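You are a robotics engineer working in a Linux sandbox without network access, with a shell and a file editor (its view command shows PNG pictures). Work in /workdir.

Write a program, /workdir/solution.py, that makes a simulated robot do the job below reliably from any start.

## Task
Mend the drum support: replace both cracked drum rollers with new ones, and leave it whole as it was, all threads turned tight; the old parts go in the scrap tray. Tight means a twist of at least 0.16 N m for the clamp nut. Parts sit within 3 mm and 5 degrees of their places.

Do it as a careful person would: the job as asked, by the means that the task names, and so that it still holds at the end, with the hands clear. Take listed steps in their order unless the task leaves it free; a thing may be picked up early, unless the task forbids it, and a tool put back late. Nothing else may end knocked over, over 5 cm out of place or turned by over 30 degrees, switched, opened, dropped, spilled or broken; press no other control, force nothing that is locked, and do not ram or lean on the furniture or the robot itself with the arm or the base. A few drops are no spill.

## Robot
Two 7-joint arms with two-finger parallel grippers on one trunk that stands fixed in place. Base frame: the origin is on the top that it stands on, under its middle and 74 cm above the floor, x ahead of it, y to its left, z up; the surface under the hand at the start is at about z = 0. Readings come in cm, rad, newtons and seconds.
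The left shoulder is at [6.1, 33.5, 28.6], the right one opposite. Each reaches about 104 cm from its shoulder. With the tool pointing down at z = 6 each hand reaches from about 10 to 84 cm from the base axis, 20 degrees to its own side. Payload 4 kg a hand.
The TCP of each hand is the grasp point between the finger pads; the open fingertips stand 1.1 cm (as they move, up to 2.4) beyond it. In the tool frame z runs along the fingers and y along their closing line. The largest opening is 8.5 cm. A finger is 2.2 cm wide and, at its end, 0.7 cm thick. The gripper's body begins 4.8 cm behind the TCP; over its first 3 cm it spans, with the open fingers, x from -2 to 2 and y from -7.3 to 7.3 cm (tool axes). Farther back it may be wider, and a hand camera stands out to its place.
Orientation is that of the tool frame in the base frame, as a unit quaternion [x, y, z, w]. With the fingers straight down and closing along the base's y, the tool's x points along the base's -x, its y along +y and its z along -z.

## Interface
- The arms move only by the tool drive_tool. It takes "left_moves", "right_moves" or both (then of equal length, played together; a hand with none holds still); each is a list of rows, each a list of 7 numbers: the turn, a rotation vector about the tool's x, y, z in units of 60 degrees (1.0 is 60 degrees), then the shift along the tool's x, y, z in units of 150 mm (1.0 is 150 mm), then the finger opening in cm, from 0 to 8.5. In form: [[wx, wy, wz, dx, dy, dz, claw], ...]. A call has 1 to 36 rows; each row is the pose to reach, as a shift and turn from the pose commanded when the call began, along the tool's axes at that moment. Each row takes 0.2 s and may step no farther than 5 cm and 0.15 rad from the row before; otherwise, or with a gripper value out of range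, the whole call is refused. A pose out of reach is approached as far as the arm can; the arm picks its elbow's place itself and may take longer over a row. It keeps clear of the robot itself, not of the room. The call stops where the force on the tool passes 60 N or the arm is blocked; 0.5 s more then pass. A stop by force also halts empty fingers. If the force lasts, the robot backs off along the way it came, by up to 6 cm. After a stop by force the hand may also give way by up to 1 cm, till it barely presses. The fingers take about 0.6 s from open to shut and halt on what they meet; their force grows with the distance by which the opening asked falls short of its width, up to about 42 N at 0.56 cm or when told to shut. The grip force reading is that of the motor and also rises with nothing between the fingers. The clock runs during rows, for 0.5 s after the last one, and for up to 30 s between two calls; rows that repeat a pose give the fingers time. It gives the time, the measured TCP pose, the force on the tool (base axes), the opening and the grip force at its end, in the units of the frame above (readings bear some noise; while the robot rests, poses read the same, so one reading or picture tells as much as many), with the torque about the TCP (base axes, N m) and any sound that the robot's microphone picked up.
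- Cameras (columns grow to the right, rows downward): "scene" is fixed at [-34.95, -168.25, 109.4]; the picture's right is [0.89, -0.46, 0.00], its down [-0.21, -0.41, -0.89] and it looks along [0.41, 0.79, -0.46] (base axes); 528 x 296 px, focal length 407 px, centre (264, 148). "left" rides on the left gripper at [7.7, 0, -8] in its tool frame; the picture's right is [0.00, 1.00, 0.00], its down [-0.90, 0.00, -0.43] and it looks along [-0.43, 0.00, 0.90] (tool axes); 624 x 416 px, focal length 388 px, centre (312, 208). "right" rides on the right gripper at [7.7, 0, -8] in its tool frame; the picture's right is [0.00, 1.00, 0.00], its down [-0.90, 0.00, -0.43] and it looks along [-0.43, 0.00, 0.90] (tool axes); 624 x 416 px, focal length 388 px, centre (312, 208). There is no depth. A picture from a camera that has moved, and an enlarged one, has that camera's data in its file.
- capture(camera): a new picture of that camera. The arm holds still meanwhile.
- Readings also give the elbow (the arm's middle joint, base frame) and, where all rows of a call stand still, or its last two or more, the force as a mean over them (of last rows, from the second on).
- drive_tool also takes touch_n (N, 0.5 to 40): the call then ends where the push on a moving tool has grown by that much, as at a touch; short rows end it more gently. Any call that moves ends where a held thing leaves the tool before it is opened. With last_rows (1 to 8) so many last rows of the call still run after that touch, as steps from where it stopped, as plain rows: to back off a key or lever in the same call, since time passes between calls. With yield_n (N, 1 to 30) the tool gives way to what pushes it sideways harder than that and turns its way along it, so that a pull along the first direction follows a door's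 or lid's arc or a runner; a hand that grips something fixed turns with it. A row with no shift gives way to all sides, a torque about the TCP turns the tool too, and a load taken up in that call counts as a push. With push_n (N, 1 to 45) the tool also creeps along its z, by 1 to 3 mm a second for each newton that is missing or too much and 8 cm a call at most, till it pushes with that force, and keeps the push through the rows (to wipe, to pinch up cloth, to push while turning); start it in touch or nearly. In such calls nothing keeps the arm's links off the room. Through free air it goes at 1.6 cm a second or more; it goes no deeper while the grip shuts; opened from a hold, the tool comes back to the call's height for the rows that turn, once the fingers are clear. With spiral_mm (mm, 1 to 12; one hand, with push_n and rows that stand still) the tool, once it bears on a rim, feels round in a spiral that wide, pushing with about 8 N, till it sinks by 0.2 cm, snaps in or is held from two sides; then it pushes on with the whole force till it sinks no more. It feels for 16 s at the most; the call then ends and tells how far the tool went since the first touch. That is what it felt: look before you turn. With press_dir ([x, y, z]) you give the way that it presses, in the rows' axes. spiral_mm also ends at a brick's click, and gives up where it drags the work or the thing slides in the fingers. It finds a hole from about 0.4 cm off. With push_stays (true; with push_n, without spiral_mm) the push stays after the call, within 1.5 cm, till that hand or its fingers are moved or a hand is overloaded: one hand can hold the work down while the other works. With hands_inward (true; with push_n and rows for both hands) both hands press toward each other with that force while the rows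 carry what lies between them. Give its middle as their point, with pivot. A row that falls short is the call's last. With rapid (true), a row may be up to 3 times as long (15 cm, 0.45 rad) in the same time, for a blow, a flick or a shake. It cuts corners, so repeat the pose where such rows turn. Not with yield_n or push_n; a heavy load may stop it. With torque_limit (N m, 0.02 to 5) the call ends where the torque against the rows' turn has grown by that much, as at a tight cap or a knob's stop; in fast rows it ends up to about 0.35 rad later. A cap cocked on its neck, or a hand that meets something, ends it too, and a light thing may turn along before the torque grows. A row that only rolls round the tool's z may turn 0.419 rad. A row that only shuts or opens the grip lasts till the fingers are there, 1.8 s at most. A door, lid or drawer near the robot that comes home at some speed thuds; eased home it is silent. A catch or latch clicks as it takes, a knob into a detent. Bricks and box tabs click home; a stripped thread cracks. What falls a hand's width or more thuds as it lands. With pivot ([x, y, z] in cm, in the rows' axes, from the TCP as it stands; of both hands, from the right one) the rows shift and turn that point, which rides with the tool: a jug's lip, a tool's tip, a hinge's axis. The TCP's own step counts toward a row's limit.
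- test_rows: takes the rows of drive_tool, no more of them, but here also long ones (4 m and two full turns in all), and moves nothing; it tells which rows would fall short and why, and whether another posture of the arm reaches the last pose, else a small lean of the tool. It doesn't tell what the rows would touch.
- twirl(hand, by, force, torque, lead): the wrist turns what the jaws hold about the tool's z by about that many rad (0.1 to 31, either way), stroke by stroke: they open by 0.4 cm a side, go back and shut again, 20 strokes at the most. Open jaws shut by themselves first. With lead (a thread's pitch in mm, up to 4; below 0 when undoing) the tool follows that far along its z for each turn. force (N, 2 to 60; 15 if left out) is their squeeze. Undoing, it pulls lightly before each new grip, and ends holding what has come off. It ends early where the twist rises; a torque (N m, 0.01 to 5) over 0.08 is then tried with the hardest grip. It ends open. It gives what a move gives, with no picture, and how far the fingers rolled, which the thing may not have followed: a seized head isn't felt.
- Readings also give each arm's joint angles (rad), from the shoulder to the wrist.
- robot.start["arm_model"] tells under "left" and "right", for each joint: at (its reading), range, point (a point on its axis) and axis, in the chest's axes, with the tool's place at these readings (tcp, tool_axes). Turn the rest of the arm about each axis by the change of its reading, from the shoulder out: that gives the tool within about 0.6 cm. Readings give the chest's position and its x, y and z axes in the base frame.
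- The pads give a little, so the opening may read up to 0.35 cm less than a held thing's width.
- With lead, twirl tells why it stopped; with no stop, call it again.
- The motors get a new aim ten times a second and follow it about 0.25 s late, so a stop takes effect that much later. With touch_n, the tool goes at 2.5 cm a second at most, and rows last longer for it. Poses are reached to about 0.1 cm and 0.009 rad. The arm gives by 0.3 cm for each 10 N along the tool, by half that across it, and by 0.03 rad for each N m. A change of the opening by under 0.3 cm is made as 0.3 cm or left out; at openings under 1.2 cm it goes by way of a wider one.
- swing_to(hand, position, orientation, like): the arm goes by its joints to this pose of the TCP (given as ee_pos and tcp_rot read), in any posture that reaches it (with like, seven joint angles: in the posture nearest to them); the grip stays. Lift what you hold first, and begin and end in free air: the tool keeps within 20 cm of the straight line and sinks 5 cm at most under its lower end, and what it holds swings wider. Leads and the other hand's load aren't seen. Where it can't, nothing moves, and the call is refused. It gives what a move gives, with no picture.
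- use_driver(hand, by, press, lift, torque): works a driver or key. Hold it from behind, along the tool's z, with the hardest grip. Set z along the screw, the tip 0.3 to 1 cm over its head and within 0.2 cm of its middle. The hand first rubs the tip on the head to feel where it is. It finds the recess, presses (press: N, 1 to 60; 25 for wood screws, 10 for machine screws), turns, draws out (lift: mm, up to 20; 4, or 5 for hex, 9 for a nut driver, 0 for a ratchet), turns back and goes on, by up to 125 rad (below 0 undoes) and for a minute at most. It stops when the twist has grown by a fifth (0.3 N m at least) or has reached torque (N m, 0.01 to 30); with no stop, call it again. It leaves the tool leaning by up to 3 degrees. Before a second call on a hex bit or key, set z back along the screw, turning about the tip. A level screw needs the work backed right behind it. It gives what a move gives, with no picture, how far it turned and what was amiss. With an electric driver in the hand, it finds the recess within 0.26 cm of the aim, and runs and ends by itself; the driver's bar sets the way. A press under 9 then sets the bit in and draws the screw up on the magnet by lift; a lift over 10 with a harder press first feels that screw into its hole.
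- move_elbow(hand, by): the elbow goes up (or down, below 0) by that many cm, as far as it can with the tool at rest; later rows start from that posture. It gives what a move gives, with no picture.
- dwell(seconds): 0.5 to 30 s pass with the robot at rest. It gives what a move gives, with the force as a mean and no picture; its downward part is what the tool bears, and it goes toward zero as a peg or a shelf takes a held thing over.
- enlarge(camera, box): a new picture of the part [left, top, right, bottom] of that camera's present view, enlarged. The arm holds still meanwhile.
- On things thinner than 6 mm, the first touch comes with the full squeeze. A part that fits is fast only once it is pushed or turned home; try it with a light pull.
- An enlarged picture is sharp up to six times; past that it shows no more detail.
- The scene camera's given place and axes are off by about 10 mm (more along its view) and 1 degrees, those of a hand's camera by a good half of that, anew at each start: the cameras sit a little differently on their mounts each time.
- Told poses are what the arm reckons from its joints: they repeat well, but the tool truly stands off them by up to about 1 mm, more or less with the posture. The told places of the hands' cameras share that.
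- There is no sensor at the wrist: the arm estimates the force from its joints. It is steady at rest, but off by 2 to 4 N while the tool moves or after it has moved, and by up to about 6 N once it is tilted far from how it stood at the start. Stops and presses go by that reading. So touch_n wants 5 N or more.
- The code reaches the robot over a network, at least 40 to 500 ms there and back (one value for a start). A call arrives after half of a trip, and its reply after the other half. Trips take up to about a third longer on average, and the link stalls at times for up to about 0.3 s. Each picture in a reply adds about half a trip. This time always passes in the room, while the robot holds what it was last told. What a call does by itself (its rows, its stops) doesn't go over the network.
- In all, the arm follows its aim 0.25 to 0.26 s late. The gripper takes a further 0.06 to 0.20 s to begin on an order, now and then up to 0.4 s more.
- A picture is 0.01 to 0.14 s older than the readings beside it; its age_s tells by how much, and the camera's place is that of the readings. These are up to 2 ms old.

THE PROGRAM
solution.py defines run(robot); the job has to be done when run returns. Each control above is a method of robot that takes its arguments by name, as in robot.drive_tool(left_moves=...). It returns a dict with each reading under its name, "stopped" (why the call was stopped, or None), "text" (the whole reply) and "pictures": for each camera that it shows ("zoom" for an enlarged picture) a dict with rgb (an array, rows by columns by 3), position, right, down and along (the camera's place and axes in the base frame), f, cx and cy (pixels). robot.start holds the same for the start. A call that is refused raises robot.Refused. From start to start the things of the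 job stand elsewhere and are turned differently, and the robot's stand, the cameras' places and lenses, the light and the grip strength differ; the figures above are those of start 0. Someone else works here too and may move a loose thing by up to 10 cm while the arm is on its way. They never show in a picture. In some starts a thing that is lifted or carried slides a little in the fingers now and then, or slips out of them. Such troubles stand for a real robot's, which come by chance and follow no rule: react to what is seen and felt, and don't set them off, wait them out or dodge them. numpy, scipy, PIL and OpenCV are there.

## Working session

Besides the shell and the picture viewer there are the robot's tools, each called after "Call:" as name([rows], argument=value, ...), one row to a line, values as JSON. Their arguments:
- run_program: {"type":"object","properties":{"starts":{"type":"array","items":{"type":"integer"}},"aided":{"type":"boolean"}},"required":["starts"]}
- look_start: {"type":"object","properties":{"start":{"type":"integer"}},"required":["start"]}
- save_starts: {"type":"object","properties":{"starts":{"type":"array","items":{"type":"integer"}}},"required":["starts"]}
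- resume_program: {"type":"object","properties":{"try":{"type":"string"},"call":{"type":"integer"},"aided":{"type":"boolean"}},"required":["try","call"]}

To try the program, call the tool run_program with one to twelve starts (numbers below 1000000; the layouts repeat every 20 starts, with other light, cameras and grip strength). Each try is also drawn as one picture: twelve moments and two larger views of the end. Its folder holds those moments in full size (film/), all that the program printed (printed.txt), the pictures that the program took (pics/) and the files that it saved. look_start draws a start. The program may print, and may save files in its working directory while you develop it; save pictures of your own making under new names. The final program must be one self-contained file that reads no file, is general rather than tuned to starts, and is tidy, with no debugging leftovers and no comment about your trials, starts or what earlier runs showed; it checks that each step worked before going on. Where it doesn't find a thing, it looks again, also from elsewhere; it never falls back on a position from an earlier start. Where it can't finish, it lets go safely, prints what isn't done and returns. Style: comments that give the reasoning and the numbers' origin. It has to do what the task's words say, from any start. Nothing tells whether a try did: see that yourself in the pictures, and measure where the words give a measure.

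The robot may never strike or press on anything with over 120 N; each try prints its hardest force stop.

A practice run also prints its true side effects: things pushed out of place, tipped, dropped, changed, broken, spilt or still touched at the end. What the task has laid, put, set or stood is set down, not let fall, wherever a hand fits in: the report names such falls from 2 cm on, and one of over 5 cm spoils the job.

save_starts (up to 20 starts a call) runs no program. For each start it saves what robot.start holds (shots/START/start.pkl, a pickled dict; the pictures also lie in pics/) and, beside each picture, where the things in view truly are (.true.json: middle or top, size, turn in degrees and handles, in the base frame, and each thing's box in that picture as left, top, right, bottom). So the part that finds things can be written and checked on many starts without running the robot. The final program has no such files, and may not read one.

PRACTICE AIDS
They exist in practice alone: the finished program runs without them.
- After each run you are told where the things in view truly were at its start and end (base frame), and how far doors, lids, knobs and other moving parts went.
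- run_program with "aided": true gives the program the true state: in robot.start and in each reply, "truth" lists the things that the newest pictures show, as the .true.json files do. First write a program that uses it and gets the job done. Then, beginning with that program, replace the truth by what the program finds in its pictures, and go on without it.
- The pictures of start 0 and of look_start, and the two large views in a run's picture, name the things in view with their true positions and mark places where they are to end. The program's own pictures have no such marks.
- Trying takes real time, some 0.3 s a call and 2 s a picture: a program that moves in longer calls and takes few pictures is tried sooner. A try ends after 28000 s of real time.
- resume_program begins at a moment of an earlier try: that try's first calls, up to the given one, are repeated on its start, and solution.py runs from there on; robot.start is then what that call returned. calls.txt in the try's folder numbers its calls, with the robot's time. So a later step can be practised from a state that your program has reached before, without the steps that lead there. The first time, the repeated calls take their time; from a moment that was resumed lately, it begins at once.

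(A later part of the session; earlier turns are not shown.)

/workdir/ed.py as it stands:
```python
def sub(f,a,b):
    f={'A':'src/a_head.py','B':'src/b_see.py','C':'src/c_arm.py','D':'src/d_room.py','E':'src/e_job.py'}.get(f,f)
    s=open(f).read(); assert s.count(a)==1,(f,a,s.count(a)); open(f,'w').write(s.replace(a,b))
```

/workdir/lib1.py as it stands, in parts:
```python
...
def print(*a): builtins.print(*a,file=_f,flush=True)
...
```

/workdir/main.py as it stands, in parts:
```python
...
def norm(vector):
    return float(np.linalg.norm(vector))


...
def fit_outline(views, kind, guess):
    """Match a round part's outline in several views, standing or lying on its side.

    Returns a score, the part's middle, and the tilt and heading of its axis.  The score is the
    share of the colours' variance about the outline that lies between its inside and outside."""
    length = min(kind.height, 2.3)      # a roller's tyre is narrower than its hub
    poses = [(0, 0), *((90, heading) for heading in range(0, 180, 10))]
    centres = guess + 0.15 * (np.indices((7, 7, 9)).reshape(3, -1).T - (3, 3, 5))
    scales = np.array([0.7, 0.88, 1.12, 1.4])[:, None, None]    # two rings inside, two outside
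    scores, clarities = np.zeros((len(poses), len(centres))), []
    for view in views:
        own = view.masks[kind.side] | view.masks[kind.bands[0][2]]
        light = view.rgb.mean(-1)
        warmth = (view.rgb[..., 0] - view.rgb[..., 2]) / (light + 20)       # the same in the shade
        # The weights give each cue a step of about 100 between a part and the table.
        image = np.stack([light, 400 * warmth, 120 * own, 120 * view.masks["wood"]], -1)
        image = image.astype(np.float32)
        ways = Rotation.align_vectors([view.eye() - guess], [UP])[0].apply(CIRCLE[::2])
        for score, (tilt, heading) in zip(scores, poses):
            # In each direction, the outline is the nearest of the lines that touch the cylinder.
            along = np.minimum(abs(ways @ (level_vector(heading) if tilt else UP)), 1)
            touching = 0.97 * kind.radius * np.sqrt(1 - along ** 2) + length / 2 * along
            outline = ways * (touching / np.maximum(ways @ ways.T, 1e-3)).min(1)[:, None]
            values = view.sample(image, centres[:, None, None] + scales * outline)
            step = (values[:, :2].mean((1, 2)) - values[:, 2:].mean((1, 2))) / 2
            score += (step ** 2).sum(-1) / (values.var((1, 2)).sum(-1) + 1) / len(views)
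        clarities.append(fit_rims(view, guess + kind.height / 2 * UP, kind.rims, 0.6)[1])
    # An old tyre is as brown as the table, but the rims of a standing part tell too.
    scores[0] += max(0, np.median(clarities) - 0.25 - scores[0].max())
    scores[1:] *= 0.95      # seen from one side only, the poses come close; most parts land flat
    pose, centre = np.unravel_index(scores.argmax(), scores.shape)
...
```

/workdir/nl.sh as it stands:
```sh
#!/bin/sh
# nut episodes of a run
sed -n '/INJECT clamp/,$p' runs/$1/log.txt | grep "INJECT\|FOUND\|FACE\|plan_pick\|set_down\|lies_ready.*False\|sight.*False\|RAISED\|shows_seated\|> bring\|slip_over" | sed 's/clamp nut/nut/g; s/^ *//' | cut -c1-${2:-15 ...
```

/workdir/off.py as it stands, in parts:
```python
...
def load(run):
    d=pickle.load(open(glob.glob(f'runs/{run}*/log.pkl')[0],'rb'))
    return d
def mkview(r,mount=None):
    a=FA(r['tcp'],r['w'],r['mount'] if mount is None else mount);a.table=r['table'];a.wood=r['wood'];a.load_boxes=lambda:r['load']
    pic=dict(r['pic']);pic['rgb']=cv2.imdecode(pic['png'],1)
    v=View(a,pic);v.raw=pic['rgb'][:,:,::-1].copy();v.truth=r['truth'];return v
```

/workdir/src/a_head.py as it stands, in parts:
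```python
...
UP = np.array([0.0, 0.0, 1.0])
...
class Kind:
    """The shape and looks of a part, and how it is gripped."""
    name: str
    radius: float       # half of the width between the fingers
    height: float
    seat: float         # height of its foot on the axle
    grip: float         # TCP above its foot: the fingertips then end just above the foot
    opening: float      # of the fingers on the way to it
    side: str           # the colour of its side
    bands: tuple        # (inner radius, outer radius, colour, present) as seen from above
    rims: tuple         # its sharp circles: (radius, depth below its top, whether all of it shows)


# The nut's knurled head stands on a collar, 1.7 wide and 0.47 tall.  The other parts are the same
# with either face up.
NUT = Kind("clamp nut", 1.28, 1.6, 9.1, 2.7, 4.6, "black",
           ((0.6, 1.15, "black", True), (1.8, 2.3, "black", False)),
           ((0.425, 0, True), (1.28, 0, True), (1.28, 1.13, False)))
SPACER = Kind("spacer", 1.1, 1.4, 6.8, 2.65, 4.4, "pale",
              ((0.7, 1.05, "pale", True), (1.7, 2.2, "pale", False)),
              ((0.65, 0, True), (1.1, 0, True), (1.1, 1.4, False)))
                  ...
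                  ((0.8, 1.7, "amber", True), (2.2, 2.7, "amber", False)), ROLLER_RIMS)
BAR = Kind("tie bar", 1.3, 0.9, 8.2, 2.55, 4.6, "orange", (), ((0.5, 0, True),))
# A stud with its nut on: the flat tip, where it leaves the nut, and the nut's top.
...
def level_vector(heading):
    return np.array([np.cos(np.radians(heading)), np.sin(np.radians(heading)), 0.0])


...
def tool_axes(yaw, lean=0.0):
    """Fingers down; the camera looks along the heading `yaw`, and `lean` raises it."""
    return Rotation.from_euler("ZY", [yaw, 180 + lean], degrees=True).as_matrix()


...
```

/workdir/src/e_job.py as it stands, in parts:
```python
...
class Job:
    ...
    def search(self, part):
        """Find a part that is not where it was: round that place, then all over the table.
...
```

```bash
cd /workdir && python - <<'E'
from ed import *
sub('A','''    rims: tuple         # its sharp circles: (radius, depth below its top, whether all of it shows)

''','''    rims: tuple         # its sharp circles: (radius, depth below its top, whether all of it shows)
    hull: tuple = ()    # the circles that bound it: (radius, height above its middle)
    tilts: tuple = (90,)    # at which it can come to rest, other than flat

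    def extent(self, along):
        """How far it reaches from its middle, in a direction with this cosine to its axis."""
        across = np.sqrt(np.maximum(1 - along ** 2, 0))
        return np.max([radius * across + z * along for radius, z in self.hull], 0)

''')
s=open('src/a_head.py').read()
i=s.index("# The nut's knurled head"); j=s.index('BAR = Kind(')
s=s[:i]+'''# The nut's knurled head stands on a collar, and it can lie aslant on the edges of both.  The
# other parts are the same with either face up.
NUT = Kind("clamp nut", 1.28, 1.6, 9.1, 2.7, 4.6, "black",
           ((0.6, 1.15, "black", True), (1.8, 2.3, "black", False)),
           ((0.425, 0, True), (1.28, 0, True), (1.28, 1.13, False)),
           ((1.25, 0.8), (1.25, -0.33), (0.85, -0.8)), (50, 90))
SPACER = Kind("spacer", 1.1, 1.4, 6.8, 2.65, 4.4, "pale",
              ((0.7, 1.05, "pale", True), (1.7, 2.2, "pale", False)),
              ((0.65, 0, True), (1.1, 0, True), (1.1, 1.4, False)), ((1.1, 0.7), (1.1, -0.7)))
NEW_ROLLER = Kind("new roller", 2.87, 3.0, 3.8, 2.8, 8.5, "black",
                  ((0.8, 1.7, "blue", True), (2.2, 2.7, "black", True)),
                  ((0.66, 0, True), (1.2, 0, True), (1.95, 0.3, True)),
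                  ((1.2, 1.5), (2.8, 1.15), (2.8, -1.15), (1.2, -1.5)))
OLD_ROLLER = replace(NEW_ROLLER, name="cracked roller", side="brown",
                     bands=((0.8, 1.7, "amber", True), (2.2, 2.7, "amber", False)))
'''+s[j:]
s=s.replace('''"orange", (), ((0.5, 0, True),))''','''"orange", (), ((0.5, 0, True),),
           ((1.3, 0.45), (1.3, -0.45)))''').replace('hull: tuple = ()    # the circles','hull: tuple         # the circles')
open('src/a_head.py','w').write(s)
sub('B','''    """Match a round part's outline in several views, standing or lying on its side.
''','''    """Match a round part's outline in several views, in each pose that it can rest in.
''')
sub('B','''    length = min(kind.height, 2.3)      # a roller's tyre is narrower than its hub
    poses = [(0, 0), *((90, heading) for heading in range(0, 180, 10))]
''','''    poses = [(0, 0), *itertools.product(kind.tilts, range(0, 360 if kind is NUT else 180, 10))]
''')
sub('B','''            # In each direction, the outline is the nearest of the lines that touch the cylinder.
            along = np.minimum(abs(ways @ (level_vector(heading) if tilt else UP)), 1)
            touching = 0.97 * kind.radius * np.sqrt(1 - along ** 2) + length / 2 * along
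''','''            # In each direction, the outline is the nearest of the lines that touch the part.
            touching = kind.extent(ways @ -tool_axes(heading, tilt)[:, 2])
''')
E
cat t20.py | head -60
```

```text
# offline smoke test of the reworked search on logged views
import re,sys
from off import *
exec(open('src/c_arm.py').read()+open('src/d_room.py').read()+open('src/e_job.py').read())
def test(run,kind,axle,idx,point):
    d=load(run); L=open(f'runs/{run}/log.txt').read()
    m=re.findall(r'CAL (\w+) (\[.*?\]) (\[\[.*?\]\]) table',L)[-1]; studs=np.array(eval(m[2]))
    job=Job.__new__(Job); t=job.table=Table(studs); t.bare,t.leaflet=d['map']
    m=re.search(r'SURVEY new roller0@(\[.*?\]) new roller1@(\[.*?\]) tray (\[.*?\]) (\S+)',L)
    t.tray,t.tray_heading=np.array(eval(m.group(3))),float(m.group(4))
    p=Part(kind,axle,np.array(point,float),False); t.parts=[p]
    job.working=type('A',(),{'studs':studs})()
    vs=[mkview(d['views'][i]) for i in idx]; job.look_round=lambda *a,**k:vs
    job.search(p); print(run,p.at.round(2),p.fitted,p.tilt,p.heading)
test('042_start47',SPACER,1,range(65,71),(21.55,10.35,0))
test('042_start59',SPACER,0,range(64,70),(43.09,-26.51,0))
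```

```bash
cd /workdir && python - <<'E'
from ed import *
sub('B','''            touching = kind.extent(ways @ -tool_axes(heading, tilt)[:, 2])
''','''            axis = np.sin(np.radians(tilt)) * level_vector(heading) + np.cos(np.radians(tilt)) * UP
            touching = kind.extent(ways @ axis)
''')
E
cat > t27.py <<'E'
from off import *
import re,sys,time
K={'clamp nut':NUT,'spacer':SPACER,'new roller':NEW_ROLLER,'cracked roller':OLD_ROLLER}
cases=[]
for f in sorted(glob.glob('runs/04[2-9]*/log.txt')):
    run=f.split('/')[1]; L=open(f).read().split('\n'); d=None; n=0; seen=set()
    for i,l in enumerate(L):
        m=re.search(r'= fit_outline \((V[V\d,]+)\) ([a-z ]+) (\[.*?\]) -> \(([\d.]+),(\[.*?\]),(\d+),(\d+)',l)
        if not m: continue
        d=d or load(run); idx=[int(x) for x in m.group(1).replace('V','').split(',')]; g=np.array(eval(m.group(3)))
        T=[t for j in idx for t in (d['views'][j]['truth'] or []) if 'centre' in t and t['name'].split()[-1]==m.group(2).split()[-1] and norm(np.array(t['centre'])-g)<2]
        key=(m.group(2),tuple(T[0]['centre']),T[0]['tilt']) if T else None
        if key and key in seen: continue
        seen.add(key)
        cases.append(dict(run=run,kind=m.group(2),guess=g,old=(float(m.group(4)),int(m.group(6)),int(m.group(7))),true=T[0] if T else None,views=[d['views'][j] for j in idx] if T or float(m.group(4))>0.3 else None))
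cases=[c for c in cases if c['views']]
pickle.dump(cases,open('fo3.pkl','wb')); print(len(cases),sum(c['true'] is not None for c in cases))
E
python t27.py; cat > t28.py <<'E'
from off import *
import sys,time
K={'clamp nut':NUT,'spacer':SPACER,'new roller':NEW_ROLLER,'cracked roller':OLD_ROLLER}
t0=time.time()
for c in pickle.load(open('fo3.pkl','rb')):
    t=c['true']
    if (t is not None)!=(sys.argv[1]=='1') or c['kind'] not in sys.argv[2]: continue
    s,p,tilt,h=fit_outline([mkview(v) for v in c['views']],K[c['kind']],c['guess'])
    print(c['run'][:3],c['run'][9:],c['kind'][-6:],c['old'],'->',round(s,2),tilt,h,*((f"TRUE t{t['tilt']} y{t['yaw']:.0f} z{t['centre'][2]}",(p-t['centre']).round(1),'<<<' if abs(min(t['tilt'],180-t['tilt'])-tilt)>15 else '') if t else (c['guess'],)),flush=True)
print(time.time()-t0)
E
python t28.py 1 "clamp nut"
```

```text
249 100
042 24 mp nut (0.54, 90, 120) -> 0.59 0 0 TRUE t0 y-38 z10.7 [0.  0.  0.2] 
042 28 mp nut (0.6, 0, 0) -> 0.66 0 0 TRUE t0 y70 z10.7 [ 0.1 -0.1  0. ] 
042 47 mp nut (0.57, 0, 0) -> 0.56 0 0 TRUE t0 y8 z10.7 [0.1 0.1 0.3] 
042 50 mp nut (0.61, 90, 30) -> 0.59 0 0 TRUE t0 y58 z10.7 [0.1 0.  0.2] 
042 52 mp nut (0.62, 0, 0) -> 0.68 0 0 TRUE t0 y-40 z10.7 [ 0.1  0.  -0.1] 
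042 53 mp nut (0.53, 0, 0) -> 0.58 0 0 TRUE t0 y40 z10.7 [ 0.2 -0.1 -0.1] 
042 57 mp nut (0.6, 0, 0) -> 0.67 0 0 TRUE t0 y-33 z10.7 [ 0.  -0.  -0.2] 
043 47 mp nut (0.55, 0, 0) -> 0.58 0 0 TRUE t0 y4 z10.7 [0.1 0.1 0.3] 
043 50 mp nut (0.56, 0, 0) -> 0.62 0 0 TRUE t0 y34 z10.7 [ 0.1 -0.   0.2] 
043 50 mp nut (0.59, 0, 0) -> 0.64 0 0 TRUE t0 y14 z10.7 [0.2 0.  0.2] 
043 66 mp nut (0.52, 90, 170) -> 0.61 90 350 TRUE t90 y79 z1.2 [ 0.  -0.  -0.2] 
043 69 mp nut (0.56, 0, 0) -> 0.62 0 0 TRUE t0 y37 z10.7 [-0.  -0.   0.1] 
043 70 mp nut (0.64, 0, 0) -> 0.71 0 0 TRUE t0 y46 z10.7 [0.1 0.1 0.2] 
048 115 mp nut (0.55, 90, 110) -> 0.6 90 110 TRUE t90 y-154 z1.2 [-0.  -0.1 -0.4] 
049 80 mp nut (0.72, 0, 0) -> 0.72 0 0 TRUE t0 y-55 z10.7 [0.1 0.1 0.2] 
049 80 mp nut (0.62, 0, 0) -> 0.62 0 0 TRUE t0 y58 z10.7 [-0.1 -0.1  0. ] 
049 80 mp nut (0.71, 0, 0) -> 0.76 0 0 TRUE t0 y62 z0.8 [-0.1 -0.  -0.1] 
049 81 mp nut (0.51, 90, 150) -> 0.57 90 160 TRUE t90 y62 z1.2 [ 0.1 -0.1  0.1] 
049 81 mp nut (0.51, 90, 70) -> 0.57 90 250 TRUE t90 y-22 z1.2 [ 0.1 -0.1  0.2] 
049 81 mp nut (0.62, 0, 0) -> 0.69 0 0 TRUE t180 y68 z0.8 [ 0.  -0.1 -0.2] 
049 81 mp nut (0.51, 90, 70) -> 0.58 90 250 TRUE t90 y158 z1.2 [ 0.1 -0.1  0.2] 
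049 81 mp nut (0.61, 0, 0) -> 0.67 0 0 TRUE t180 y-133 z0.8 [ 0.  -0.1 -0.2] 
049 81 mp nut (0.53, 90, 60) -> 0.58 90 250 TRUE t90 y-26 z1.2 [ 0.1 -0.1  0.2] 
049 82 mp nut (0.46, 90, 0) -> 0.48 90 180 TRUE t90 y-87 z1.2 [-0.  -0.  -0.4] 
049 82 mp nut (0.57, 0, 0) -> 0.61 0 0 TRUE t0 y64 z0.8 [ 0.1  0.1 -0.1] 
049 82 mp nut (0.56, 0, 0) -> 0.61 0 0 TRUE t180 y-75 z0.8 [ 0.   0.  -0.6] 
049 82 mp nut (0.46, 90, 70) -> 0.48 90 250 TRUE t90 y-23 z1.2 [ 0.1 -0.1 -0.2] 
049 83 mp nut (0.62, 0, 0) -> 0.69 0 0 TRUE t180 y-30 z0.8 [ 0.  -0.1 -0.8] 
049 87 mp nut (0.65, 0, 0) -> 0.71 0 0 TRUE t180 y67 z0.8 [-0.1  0.  -0.6] 
049 87 mp nut (0.53, 0, 0) -> 0.62 50 160 TRUE t50 y50 z1.1 [ 0.   0.1 -0.3] 
049 87 mp nut (0.69, 0, 0) -> 0.74 0 0 TRUE t0 y63 z0.8 [-0.   0.  -0.2] 
049 89 mp nut (0.66, 0, 0) -> 0.72 0 0 TRUE t180 y4 z0.8 [-0.1 -0.  -0.7] 
049 89 mp nut (0.53, 90, 140) -> 0.61 90 150 TRUE t90 y-125 z1.2 [-0.   0.1 -0.4] 
049 89 mp nut (0.52, 90, 20) -> 0.6 90 30 TRUE t90 y108 z1.2 [ 0.1 -0.1 -0.4] 
049 89 mp nut (0.61, 0, 0) -> 0.68 50 60 TRUE t50 y137 z1.1 [-0.  -0.  -0.5] 
049 89 mp nut (0.63, 0, 0) -> 0.69 50 70 TRUE t50 y137 z1.1 [-0.  -0.1 -0.5] 
049 89 mp nut (0.63, 0, 0) -> 0.68 50 60 TRUE t50 y135 z1.1 [-0.2  0.  -0.5] 
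049 89 mp nut (0.61, 0, 0) -> 0.67 50 60 TRUE t50 y135 z1.1 [-0.1 -0.  -0.5] 
049 89 mp nut (0.64, 0, 0) -> 0.68 50 70 TRUE t50 y135 z1.1 [ 0.1  0.  -0.5] 
049 89 mp nut (0.62, 0, 0) -> 0.67 50 70 TRUE t50 y135 z1.1 [ 0.  -0.  -0.5] 
049 89 mp nut (0.62, 0, 0) -> 0.67 50 50 TRUE t50 y134 z1.1 [-0.1  0.1 -0.5] 
049 89 mp nut (0.63, 0, 0) -> 0.67 50 70 TRUE t50 y134 z1.1 [ 0.  -0.  -0.5] 
049 90 mp nut (0.63, 0, 0) -> 0.69 0 0 TRUE t180 y133 z0.8 [ 0.1  0.  -0.3] 
049 90 mp nut (0.65, 0, 0) -> 0.7 0 0 TRUE t0 y135 z0.8 [0.1 0.  0. ] 
049 93 mp nut (0.55, 0, 0) -> 0.59 0 0 TRUE t180 y23 z0.8 [-0.1  0.1 -0.6] 
049 93 mp nut (0.56, 0, 0) -> 0.61 0 0 TRUE t180 y-71 z0.8 [-0.1  0.  -0.5] 
049 93 mp nut (0.47, 90, 70) -> 0.53 50 270 TRUE t50 y-70 z1.1 [-0.1  0.1 -0.3] 
049 95 mp nut (0.69, 0, 0) -> 0.69 0 0 TRUE t0 y-37 z10.7 [ 0.1 -0.   0.1] 
049 95 mp nut (0.7, 0, 0) -> 0.76 0 0 TRUE t0 y-41 z0.8 [ 0.1  0.  -0.2] 
049 95 mp nut (0.69, 0, 0) -> 0.75 0 0 TRUE t180 y-138 z0.8 [ 0.1 -0.  -0.7] 
049 95 mp nut (0.7, 0, 0) -> 0.76 0 0 TRUE t0 y7 z0.8 [-0.   0.  -0.2] 
049 98 mp nut (0.57, 0, 0) -> 0.57 0 0 TRUE t0 y29 z10.7 [-0.1  0.   0.3] 
049 98 mp nut (0.62, 90, 110) -> 0.68 0 0 TRUE t180 y-117 z0.8 [-0.  -0.1 -0.5] 
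049 98 mp nut (0.5, 90, 70) -> 0.59 90 250 TRUE t90 y-19 z1.2 [-0.  -0.   0.1] 
127.72012066841125
```

```bash
cd /workdir && (python t28.py 1 "spacer new roller cracked roller" > a.txt &  python t28.py 0 "clamp nut spacer new roller cracked roller" > b.txt; wait); cat a.txt | cut -c1-110; awk '$(NF>0){print}' b.txt | python -c "
import sys,re
R=[(float(re.search(r'-> (\S+)',l).group(1)),l.strip()) for l in sys.stdin if '->' in l]
print(len(R))
for s,l in sorted(R)[::-1][:26]: print(l)"
```

```text
042 28 roller (0.85, 0, 0) -> 0.69 0 0 TRUE t0 y-33 z1.5 [0.2 0.  0.2] 
042 28 roller (0.61, 90, 30) -> 0.57 90 30 TRUE t90 y-56 z2.9 [ 0.2 -0.3 -0.1] 
042 33 spacer (0.52, 90, 120) -> 0.61 90 120 TRUE t90 y-154 z1.0 [-0.1  0.   0.4] 
042 39 spacer (0.77, 0, 0) -> 0.77 0 0 TRUE t0 y-85 z7.5 [-0.2 -0.1  0.3] 
042 47 spacer (0.73, 0, 0) -> 0.83 0 0 TRUE t0 y-45 z0.7 [0.1 0.1 0.9] 
042 47 spacer (0.73, 0, 0) -> 0.83 0 0 TRUE t0 y-43 z0.7 [0.1 0.  0.9] 
042 47 spacer (0.75, 0, 0) -> 0.82 0 0 TRUE t0 y-36 z0.7 [0.1 0.  1. ] 
042 47 spacer (0.76, 0, 0) -> 0.85 0 0 TRUE t0 y-37 z0.7 [0.1 0.  0.9] 
042 47 spacer (0.77, 0, 0) -> 0.85 0 0 TRUE t0 y-37 z0.7 [ 0.1 -0.1  1. ] 
042 47 spacer (0.75, 0, 0) -> 0.84 0 0 TRUE t0 y-37 z0.7 [0.  0.1 0.9] 
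042 47 spacer (0.77, 0, 0) -> 0.84 0 0 TRUE t0 y-37 z0.7 [0.  0.  0.9] 
042 52 roller (0.87, 0, 0) -> 0.68 0 0 TRUE t0 y-117 z1.5 [ 0.  -0.   0.2] 
042 52 spacer (0.52, 90, 100) -> 0.59 90 100 TRUE t90 y4 z1.0 [-0.1 -0.1  0.2] 
042 57 roller (0.85, 0, 0) -> 0.66 0 0 TRUE t0 y-66 z1.5 [ 0.1  0.1 -0.1] 
042 59 spacer (0.79, 0, 0) -> 0.79 0 0 TRUE t0 y-86 z7.5 [-0.1  0.1  0. ] 
042 59 spacer (0.37, 90, 100) -> 0.5 90 100 TRUE t90 y-167 z1.0 [-0.1  0.1  0.4] 
043 47 spacer (0.82, 0, 0) -> 0.83 0 0 TRUE t0 y-62 z0.7 [0.1 0.  1. ] 
043 50 roller (0.67, 0, 0) -> 0.68 0 0 TRUE t0 y-60 z1.5 [ 0.1 -0.   0.5] 
043 50 spacer (0.7, 0, 0) -> 0.7 0 0 TRUE t0 y-131 z0.7 [ 0.1 -0.   0.2] 
043 59 spacer (0.78, 0, 0) -> 0.78 0 0 TRUE t0 y-97 z7.5 [-0.1  0.1 -0. ] 
043 59 spacer (0.8, 0, 0) -> 0.77 0 0 TRUE t0 y-98 z0.7 [-0.1  0.1  0.4] 
043 59 spacer (0.79, 0, 0) -> 0.77 0 0 TRUE t0 y-94 z0.7 [-0.1  0.   0.4] 
043 61 spacer (0.74, 0, 0) -> 0.74 0 0 TRUE t0 y-98 z7.5 [-0.  -0.   0.2] 
043 62 spacer (0.79, 0, 0) -> 0.79 0 0 TRUE t0 y-88 z7.5 [-0.  -0.1  0.2] 
043 62 spacer (0.83, 0, 0) -> 0.81 0 0 TRUE t0 y-115 z0.7 [ 0.  -0.   0.6] 
043 66 spacer (0.59, 90, 110) -> 0.58 90 110 TRUE t90 y-163 z1.0 [-0.1  0.   1. ] 
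043 66 spacer (0.61, 90, 110) -> 0.59 90 110 TRUE t90 y-164 z1.0 [-0.1  0.   1. ] 
043 69 spacer (0.73, 0, 0) -> 0.73 0 0 TRUE t0 y-103 z7.5 [-0.1 -0.1  0.1] 
043 69 spacer (0.77, 0, 0) -> 0.77 0 0 TRUE t0 y-98 z0.7 [-0.1  0.   0.5] 
043 69 spacer (0.7, 0, 0) -> 0.7 0 0 TRUE t0 y-90 z0.7 [-0.1  0.   0.4] 
043 70 spacer (0.84, 0, 0) -> 0.84 0 0 TRUE t0 y-42 z7.5 [0.1 0.1 0.3] 
043 70 roller (0.65, 0, 0) -> 0.65 0 0 TRUE t0 y-61 z1.5 [0.2 0.2 0.9] 
043 71 spacer (0.78, 0, 0) -> 0.78 0 0 TRUE t0 y-83 z7.5 [ 0.  -0.   0.1] 
043 74 roller (0.7, 0, 0) -> 0.7 0 0 TRUE t0 y88 z1.5 [-0.  -0.1 -0.1] 
043 74 spacer (0.62, 0, 0) -> 0.61 0 0 TRUE t0 y-103 z0.7 [0.  0.1 0.6] 
043 74 spacer (0.61, 0, 0) -> 0.61 0 0 TRUE t0 y-89 z0.7 [0.1 0.2 0.6] 
043 78 spacer (0.62, 0, 0) -> 0.62 0 0 TRUE t0 y-109 z7.5 [-0.2  0.   0.3] 
043 78 roller (0.62, 0, 0) -> 0.62 0 0 TRUE t0 y-97 z1.5 [-0.1  0.1  0.5] 
043 78 roller (0.57, 90, 110) -> 0.58 90 100 TRUE t90 y-163 z2.9 [-0.   0.  -0.2] 
043 78 roller (0.65, 0, 0) -> 0.65 0 0 TRUE t0 y-165 z1.5 [ 0.4  0.1 -0.3] 
049 80 spacer (0.87, 0, 0) -> 0.87 0 0 TRUE t0 y-79 z7.5 [-0.   0.1  0.5] 
049 93 spacer (0.75, 0, 0) -> 0.75 0 0 TRUE t0 y-103 z7.5 [-0.1  0.1  0.1] 
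049 95 roller (0.68, 90, 140) -> 0.69 90 140 TRUE t90 y46 z2.9 [ 0.1 -0.  -0.1] 
049 98 roller (0.65, 0, 0) -> 0.65 0 0 TRUE t0 y-165 z1.5 [-0.1  0.1  0.7] 
049 98 roller (0.64, 0, 0) -> 0.64 0 0 TRUE t0 y-165 z1.5 [-0.1 -0.   0.6] 
049 98 roller (0.65, 0, 0) -> 0.64 0 0 TRUE t0 y-153 z1.5 [-0.1  0.   0.4] 
45.20565986633301
149
047 115 mp nut (0.74, 0, 0) -> 0.82 0 0 [28.63  1.83  0.75]
048 115 mp nut (0.74, 0, 0) -> 0.81 0 0 [28.62  1.82  0.75]
043 66 spacer (0.78, 0, 0) -> 0.79 0 0 [56.42 21.73  1.25]
047 115 mp nut (0.71, 0, 0) -> 0.76 0 0 [28.58  1.88  0.25]
048 115 mp nut (0.71, 0, 0) -> 0.75 0 0 [28.61  1.91  0.25]
048 115 mp nut (0.68, 0, 0) -> 0.73 0 0 [28.58  1.85  0.25]
048 115 mp nut (0.67, 0, 0) -> 0.73 0 0 [28.58  1.85  0.25]
049 83 mp nut (0.66, 0, 0) -> 0.71 0 0 [31.76 11.71  0.25]
049 90 mp nut (0.65, 0, 0) -> 0.7 0 0 [ 27.29 -14.39   0.75]
049 83 mp nut (0.61, 0, 0) -> 0.68 0 0 [31.76 11.72  0.5 ]
042 47 spacer (0.47, 0, 0) -> 0.47 0 0 [28.33 21.2   7.75]
042 59 spacer (0.45, 0, 0) -> 0.45 0 0 [59.86  9.92 10.  ]
042 47 spacer (0.45, 0, 0) -> 0.45 0 0 [28.45 21.2   7.75]
042 47 spacer (0.45, 0, 0) -> 0.45 0 0 [28.33 21.    8.  ]
042 59 spacer (0.44, 0, 0) -> 0.44 0 0 [59.83  9.93  9.75]
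042 59 spacer (0.43, 0, 0) -> 0.43 0 0 [59.91  9.95 10.  ]
049 83 mp nut (0.39, 0, 0) -> 0.39 0 0 [ 56.28 -13.24   5.25]
049 95 mp nut (0.38, 0, 0) -> 0.38 0 0 [ 57.89 -10.21   8.  ]
049 95 mp nut (0.38, 0, 0) -> 0.38 0 0 [ 57.85 -10.52   8.  ]
043 66 mp nut (0.37, 0, 0) -> 0.38 0 0 [71.93 23.77  7.  ]
043 47 spacer (0.38, 0, 0) -> 0.38 0 0 [28.28 20.98 10.25]
042 47 spacer (0.38, 0, 0) -> 0.38 0 0 [28.34 20.93 10.5 ]
042 47 spacer (0.38, 0, 0) -> 0.38 0 0 [28.33 21.04 10.25]
042 47 spacer (0.38, 0, 0) -> 0.38 0 0 [28.32 21.03 10.25]
049 95 mp nut (0.37, 0, 0) -> 0.37 0 0 [ 57.8  -10.77   8.5 ]
049 93 mp nut (0.37, 0, 0) -> 0.37 0 0 [ 57.84 -15.27   8.  ]
```

```bash
cd /workdir && grep -n "def search" -A28 src/e_job.py && grep -n "Parts score" -B3 -A6 src/e_job.py && sed -n '/INJECT new roller/,$p' runs/049_start98/log.txt | grep "INJECT\|FOUND\|plan_pick\|RAISED\|hole_in_hand\|set_down" | head -16 | cut -c1-170; sed -n '/> bring  new roller/,$p' runs/049_start95/log.txt | grep "INJECT\|FOUND\|plan_pick\|RAISED\|hole_in_hand\|set_down" | head -30 | cut -c1-170
```

```text
258:    def search(self, part):
259-        """Find a part that is not where it was: round that place, then all over the table.
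260-        It may lie on its side, on top of something, or back on its axle."""
261-        kind, table = part.kind, self.table
262-        for point in (part.at, *(table.point(*place) for place in SEARCH_PLACES)):
263-            pose = self.make_out(part, point)
264-            if pose and level_distance(pose[0], point) > 8:     # seen from one side only, so far
265-                pose = self.make_out(part, pose[0])
266-            if pose:
267-                break
268-        else:
269-            raise Trouble(f"the {kind.name} is not to be seen")
270-        middle, part.tilt, heading = pose
271-        part.at = middle - kind.height / 2 * UP
272-        part.heading = heading if kind is BAR else nearest_turn(heading, part.heading, 180)
273-        part.suspect = kind is NUT      # its black collar doesn't show against its black head
274-        seat = self.seat(self.working, part)
275-        part.fitted = level_distance(part.at, seat) < 0.7 and not (kind is BAR and part.tilt)
276-        if part.fitted:     # round its stud it can only be upright, whatever its outline suggests
277-            rest, part.tilt = seat[2], 0.0
278-        else:
279-            rest = table.floor(part, middle) + (kind.radius - kind.height / 2) * (part.tilt == 90)
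280-        # Heights are seen to 0.4 only, and the spacer's bright top makes it look up to 1 cm higher.
281-        # So a part that is no farther than that above a known surface lies on it.
282-        if part.at[2] - rest < (1.4 if kind is SPACER else 0.6):
283-            part.at = at_height(part.at, rest)
284-
285-    # ---- choosing how to hold a part
286-
248-        for place in [place for place in places if not table.taken(part, place)][:6]:
249-            showing = [view for view in views if view.shows(place[None])[0]]
250-            score, *pose = fit_outline(showing or views, kind, place)
251:            # Parts score 0.43 or more and look-alikes 0.36, but a stud is as pale as a spacer.
252-            at_stud = any(level_distance(pose[0], stud) < 1.5 for stud in self.working.studs)
253-            margin = score - (0.55 if at_stud and kind is SPACER else 0.385)
254-            if margin > best_margin:
255-                best, best_margin = pose, margin
256-        return best
257-
  INJECT new roller 3 0
 < pick RAISED Slipped('the new roller slipped out of the fingers') 
 FOUND new roller1@[66.66, 33.96, 0.7] fitted False tilt 0 head 0.00 TRUE [66.8, 33.9, 1.5]t0y-165.0
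  = plan_pick  new roller1@[66.66, 33.96, 0.7] fit -> (left,[66.66, 33.96, 3.5],45.44,0)
 < pick RAISED Slipped('the new roller slipped out of the fingers') 
 FOUND new roller1@[66.47, 33.99, 0.65] fitted False tilt 0 head 0.00 TRUE [66.6, 34.0, 1.5]t0y-165.0
  = plan_pick  new roller1@[66.47, 33.99, 0.65] fit -> (left,[66.47, 33.99, 3.45],45.46,0)
 < pick RAISED Slipped('the new roller slipped out of the fingers') 
 FOUND new roller1@[66.42, 34.1, 0.0] fitted False tilt 0 head 0.00 TRUE [66.5, 34.1, 1.5]t0y-153.0
  = plan_pick  new roller1@[66.42, 34.1, 0.0] fit -> (left,[66.42, 34.1, 2.8],45.57,0)
  = hole_in_hand  left -> [0.03, -0.01, 0.2]
  = plan_pick  spacer0@[42.49, -32.09, 0.0] fit -> (right,[42.49, -32.09, 2.65],-42.78,0)
  = hole_in_hand  right -> [-0.07, 0.05, -1.3]
  = plan_pick  spacer1@[39.0, 11.36, 0.0] fit -> (left,[39.0, 11.36, 2.65],11.06,0)
  = hole_in_hand  left -> [0.12, 0.05, -1.16]
  = plan_pick  tie barNone@[46.01, -4.47, 0.0] fit -> (right,[46.03, -7.47, 2.55],-269.65,0)
  = plan_pick  new roller0@[59.18, 28.29, 0.0] fit -> (left,[59.18, 28.29, 2.8],39.39,0)
  = plan_pick  new roller0@[59.23, 28.35, 0.0] fit -> (left,[59.23, 28.35, 2.8],39.47,0)
  = plan_pick  new roller0@[63.48, 24.06, 0.0] fit -> (left,[63.48, 24.06, 2.8],35.66,0)
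  = hole_in_hand  left -> [0.08, -0.0, 0.04]
  = plan_pick  new roller1@[64.05, 40.28, 0.0] fit -> (left,[64.05, 40.28, 2.8],51.67,0)
 < fit RAISED Slipped('the new roller slipped out of the fingers') 
 FOUND new roller1@[59.8, 25.33, 1.37] fitted False tilt 90 head -50.00 TRUE [59.7, 25.3, 2.9]t90y46.0
  = plan_pick  new roller1@[59.8, 25.33, 1.37] fit -> (left,[59.36, 25.86, 3.97],130.00,32)
  = set_down  left [35.05, 7.01, 0.0] 72.54 -> True
  = plan_pick  new roller1@[35.1, 7.04, 0.0] fit -> (left,[35.1, 7.04, 2.8],2.62,0)
  = hole_in_hand  left -> [-0.01, -0.03, 0.15]
  = plan_pick  spacer0@[43.7, -27.01, 0.0] fit -> (right,[43.7, -27.01, 2.65],-25.21,0)
  = hole_in_hand  right -> [0.02, -0.03, -1.23]
  = plan_pick  spacer1@[39.07, 16.49, 0.0] fit -> (left,[39.07, 16.49, 2.65],17.71,0)
  = hole_in_hand  left -> [0.0, -0.01, -1.17]
  = plan_pick  tie barNone@[45.97, 1.01, 0.0] fit -> (left,[45.95, 4.01, 2.55],270.54,0)
  = hole_in_hand  left -> [-0.01, 7.09, -1.66]
  = plan_pick  clamp nut0@[45.0, -18.59, 0.0] fit -> (right,[45.0, -18.59, 2.7],-24.03,0)
  INJECT clamp nut 6 30
 < pick RAISED Slipped('the clamp nut slipped out of the fingers') 
 FOUND clamp nut0@[44.17, -17.7, 0.0] fitted False tilt 0 head 0.00 TRUE [44.1, -17.7, 0.8]t0y-41.0
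  = plan_pick  clamp nut0@[44.17, -17.7, 0.0] fit -> (right,[44.17, -17.7, 2.7],-22.46,0)
  INJECT clamp nut 5 40
 < pick RAISED Slipped('the clamp nut slipped out of the fingers') 
 FOUND clamp nut0@[46.98, -17.02, 0.0] fitted False tilt 0 head 0.00 TRUE [46.9, -17.0, 0.8]t180y-138.0
  = plan_pick  clamp nut0@[46.98, -17.02, 0.0] fit -> (right,[46.98, -17.02, 2.7],-23.04,0)
 < pick RAISED Slipped('the clamp nut slipped out of the fingers') 
 FOUND clamp nut0@[45.84, -17.38, 0.0] fitted False tilt 0 head 0.00 TRUE [45.7, -17.4, 0.8]t0y7.0
  = plan_pick  clamp nut0@[45.84, -17.38, 0.0] fit -> (right,[45.84, -17.38, 2.7],-22.92,0)
  = set_down  right [42.03, -10.0, 0.0] -11.81 -> True
```

```bash
cd /workdir && grep -h -B1 "= lies_ready.*nut\|= sight.*nut" runs/049_start8[0-7]/log.txt runs/049_start9*/log.txt | python -c "
import sys,re,collections,numpy as np
L=sys.stdin.read().split('\n'); D=collections.defaultdict(list)
for a,b in zip(L,L[1:]):
    m=re.search(r'fit_rims.*\],([\d.]+)\)',a); n=re.search(r'= (sight|lies_ready)',b)
    if m and n: D[n.group(1)].append(float(m.group(1)))
for k,v in D.items(): print(k,sorted(v)[:22])"; ./nl.sh 049_start81 | head -50
```

```text
sight [0.79, 0.8, 0.81, 0.82, 0.84, 0.84, 0.85, 0.86, 0.86, 0.87, 0.87, 0.89, 0.9, 0.91, 0.91, 0.91, 0.91, 0.92, 0.92, 0.93, 0.94, 0.94]
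lies_ready [0.68, 0.69, 0.69, 0.7, 0.71, 0.72, 0.72, 0.73, 0.73, 0.75, 0.77, 0.8, 0.81, 0.85, 0.89, 0.9, 0.96, 1.0, 1.01, 1.04, 1.04, 1.04]
INJECT nut 3 30
< pick RAISED Slipped('the nut slipped out of the fingers') 
FOUND nut0@[35.0, -24.22, 0.48] fitted False tilt 90 head -30.00 TRUE [35.0, -24.1, 1.2]t90y62.0
= plan_pick  nut0@[35.0, -24.22, 0.48] fit -> (right,[35.88, -24.72, 2.89],-30.00,32)
= set_down  right [36.99, -15.0, 0.0] -94.08 -> True
= plan_pick  nut0@[36.99, -14.99, 0.0] aside -> (left,[36.99, -14.99, 2.7],-12.50,0)
FACE nut0@[36.88, -14.97, 0.0] suspect True tilt 180 head -94.00
= plan_pick  nut0@[36.88, -14.97, 0.0] fit -> (left,[35.88, -14.92, 2.81],-2.58,-32)
= set_down  left [36.99, -15.0, 0.0] 67.49 -> True
FOUND nut0@[37.09, -15.12, 0.48] fitted False tilt 90 head 250.00 TRUE [37.0, -14.9, 1.2]t90y-22.0
FACE nut0@[37.09, -15.12, 0.48] suspect True tilt 90 head 250.00
= plan_pick  nut0@[37.09, -15.12, 0.48] fit -> (left,[36.74, -16.06, 2.89],70.00,-32)
INJECT nut 3 0
< pick RAISED Slipped('the nut slipped out of the fingers') 
FOUND nut0@[36.83, -17.79, 0.0] fitted False tilt 0 head 180.00 TRUE [36.8, -17.7, 0.8]t180y68.0
= plan_pick  nut0@[36.83, -17.79, 0.0] fit -> (right,[36.83, -17.79, 2.7],-17.93,0)
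= set_down  right [36.99, -15.0, 0.0] -14.08 -> True
= plan_pick  nut0@[36.89, -15.1, 0.0] aside -> (left,[36.89, -15.1, 2.7],-12.65,0)
FACE nut0@[36.8, -14.98, 0.0] suspect True tilt 180 head 183.68
= plan_pick  nut0@[36.8, -14.98, 0.0] fit -> (left,[35.79, -14.94, 2.81],-2.66,-32)
= set_down  left [36.99, -15.0, 0.0] 67.49 -> True
FOUND nut0@[37.22, -15.03, 0.48] fitted False tilt 90 head 250.00 TRUE [37.1, -14.9, 1.2]t90y158.0
FACE nut0@[37.22, -15.03, 0.48] suspect True tilt 90 head 250.00
= plan_pick  nut0@[37.22, -15.03, 0.48] fit -> (left,[36.88, -15.98, 2.89],70.00,-32)
= set_down  left [36.99, -15.0, 0.0] 67.49 -> True
= plan_pick  nut0@[36.94, -15.02, 0.0] aside -> (left,[36.94, -15.02, 2.7],-12.56,0)
FACE nut0@[37.16, -14.46, 0.0] suspect False tilt 0 head 247.29
= plan_pick  nut0@[37.16, -14.46, 0.0] fit -> (right,[37.16, -14.46, 2.7],-13.49,0)
INJECT nut 6 30
< pick RAISED Slipped('the nut slipped out of the fingers') 
FOUND nut0@[36.92, -17.27, 0.0] fitted False tilt 0 head 180.00 TRUE [36.9, -17.2, 0.8]t180y-133.0
= plan_pick  nut0@[36.92, -17.27, 0.0] fit -> (right,[36.92, -17.27, 2.7],-17.22,0)
= set_down  right [36.99, -15.0, 0.0] -14.08 -> True
= plan_pick  nut0@[37.05, -14.97, 0.0] aside -> (left,[37.05, -14.97, 2.7],-12.44,0)
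FACE nut0@[37.01, -14.97, 0.0] suspect True tilt 180 head 182.86
= plan_pick  nut0@[37.01, -14.97, 0.0] fit -> (left,[36.01, -14.93, 2.81],-2.47,-32)
= set_down  left [36.99, -15.0, 0.0] 67.49 -> True
FOUND nut0@[37.31, -15.13, 0.48] fitted False tilt 90 head 240.00 TRUE [37.2, -14.9, 1.2]t90y-26.0
FACE nut0@[37.31, -15.13, 0.48] suspect True tilt 90 head 240.00
= plan_pick  nut0@[37.31, -15.13, 0.48] fit -> (left,[36.81, -16.0, 2.89],60.00,-32)
= set_down  left [36.99, -15.0, 0.0] 67.49 -> True
= plan_pick  nut0@[37.01, -14.97, 0.0] aside -> (left,[37.01, -14.97, 2.7],-12.47,0)
FACE nut0@[37.2, -14.47, 0.0] suspect False tilt 0 head 247.55
= plan_pick  nut0@[37.2, -14.47, 0.0] fit -> (right,[37.2, -14.47, 2.7],-13.54,0)
= slip_over  right [55.11, -15.17, 12.79] -24.44 -> True
= shows_seated  right nut0@[55.03, -15.14, 9.1] -> True
> bring  nut1@[40.91, 15.46, 0.0] fit
= plan_pick  nut1@[40.91, 15.46, 0.0] fit -> (left,[40.91, 15.46, 2.7],17.60,0)
= slip_over  left [54.94, 5.0, 12.59] 14.76 -> True
= shows_seated  left nut1@[54.99, 5.0, 9.1] -> True
```

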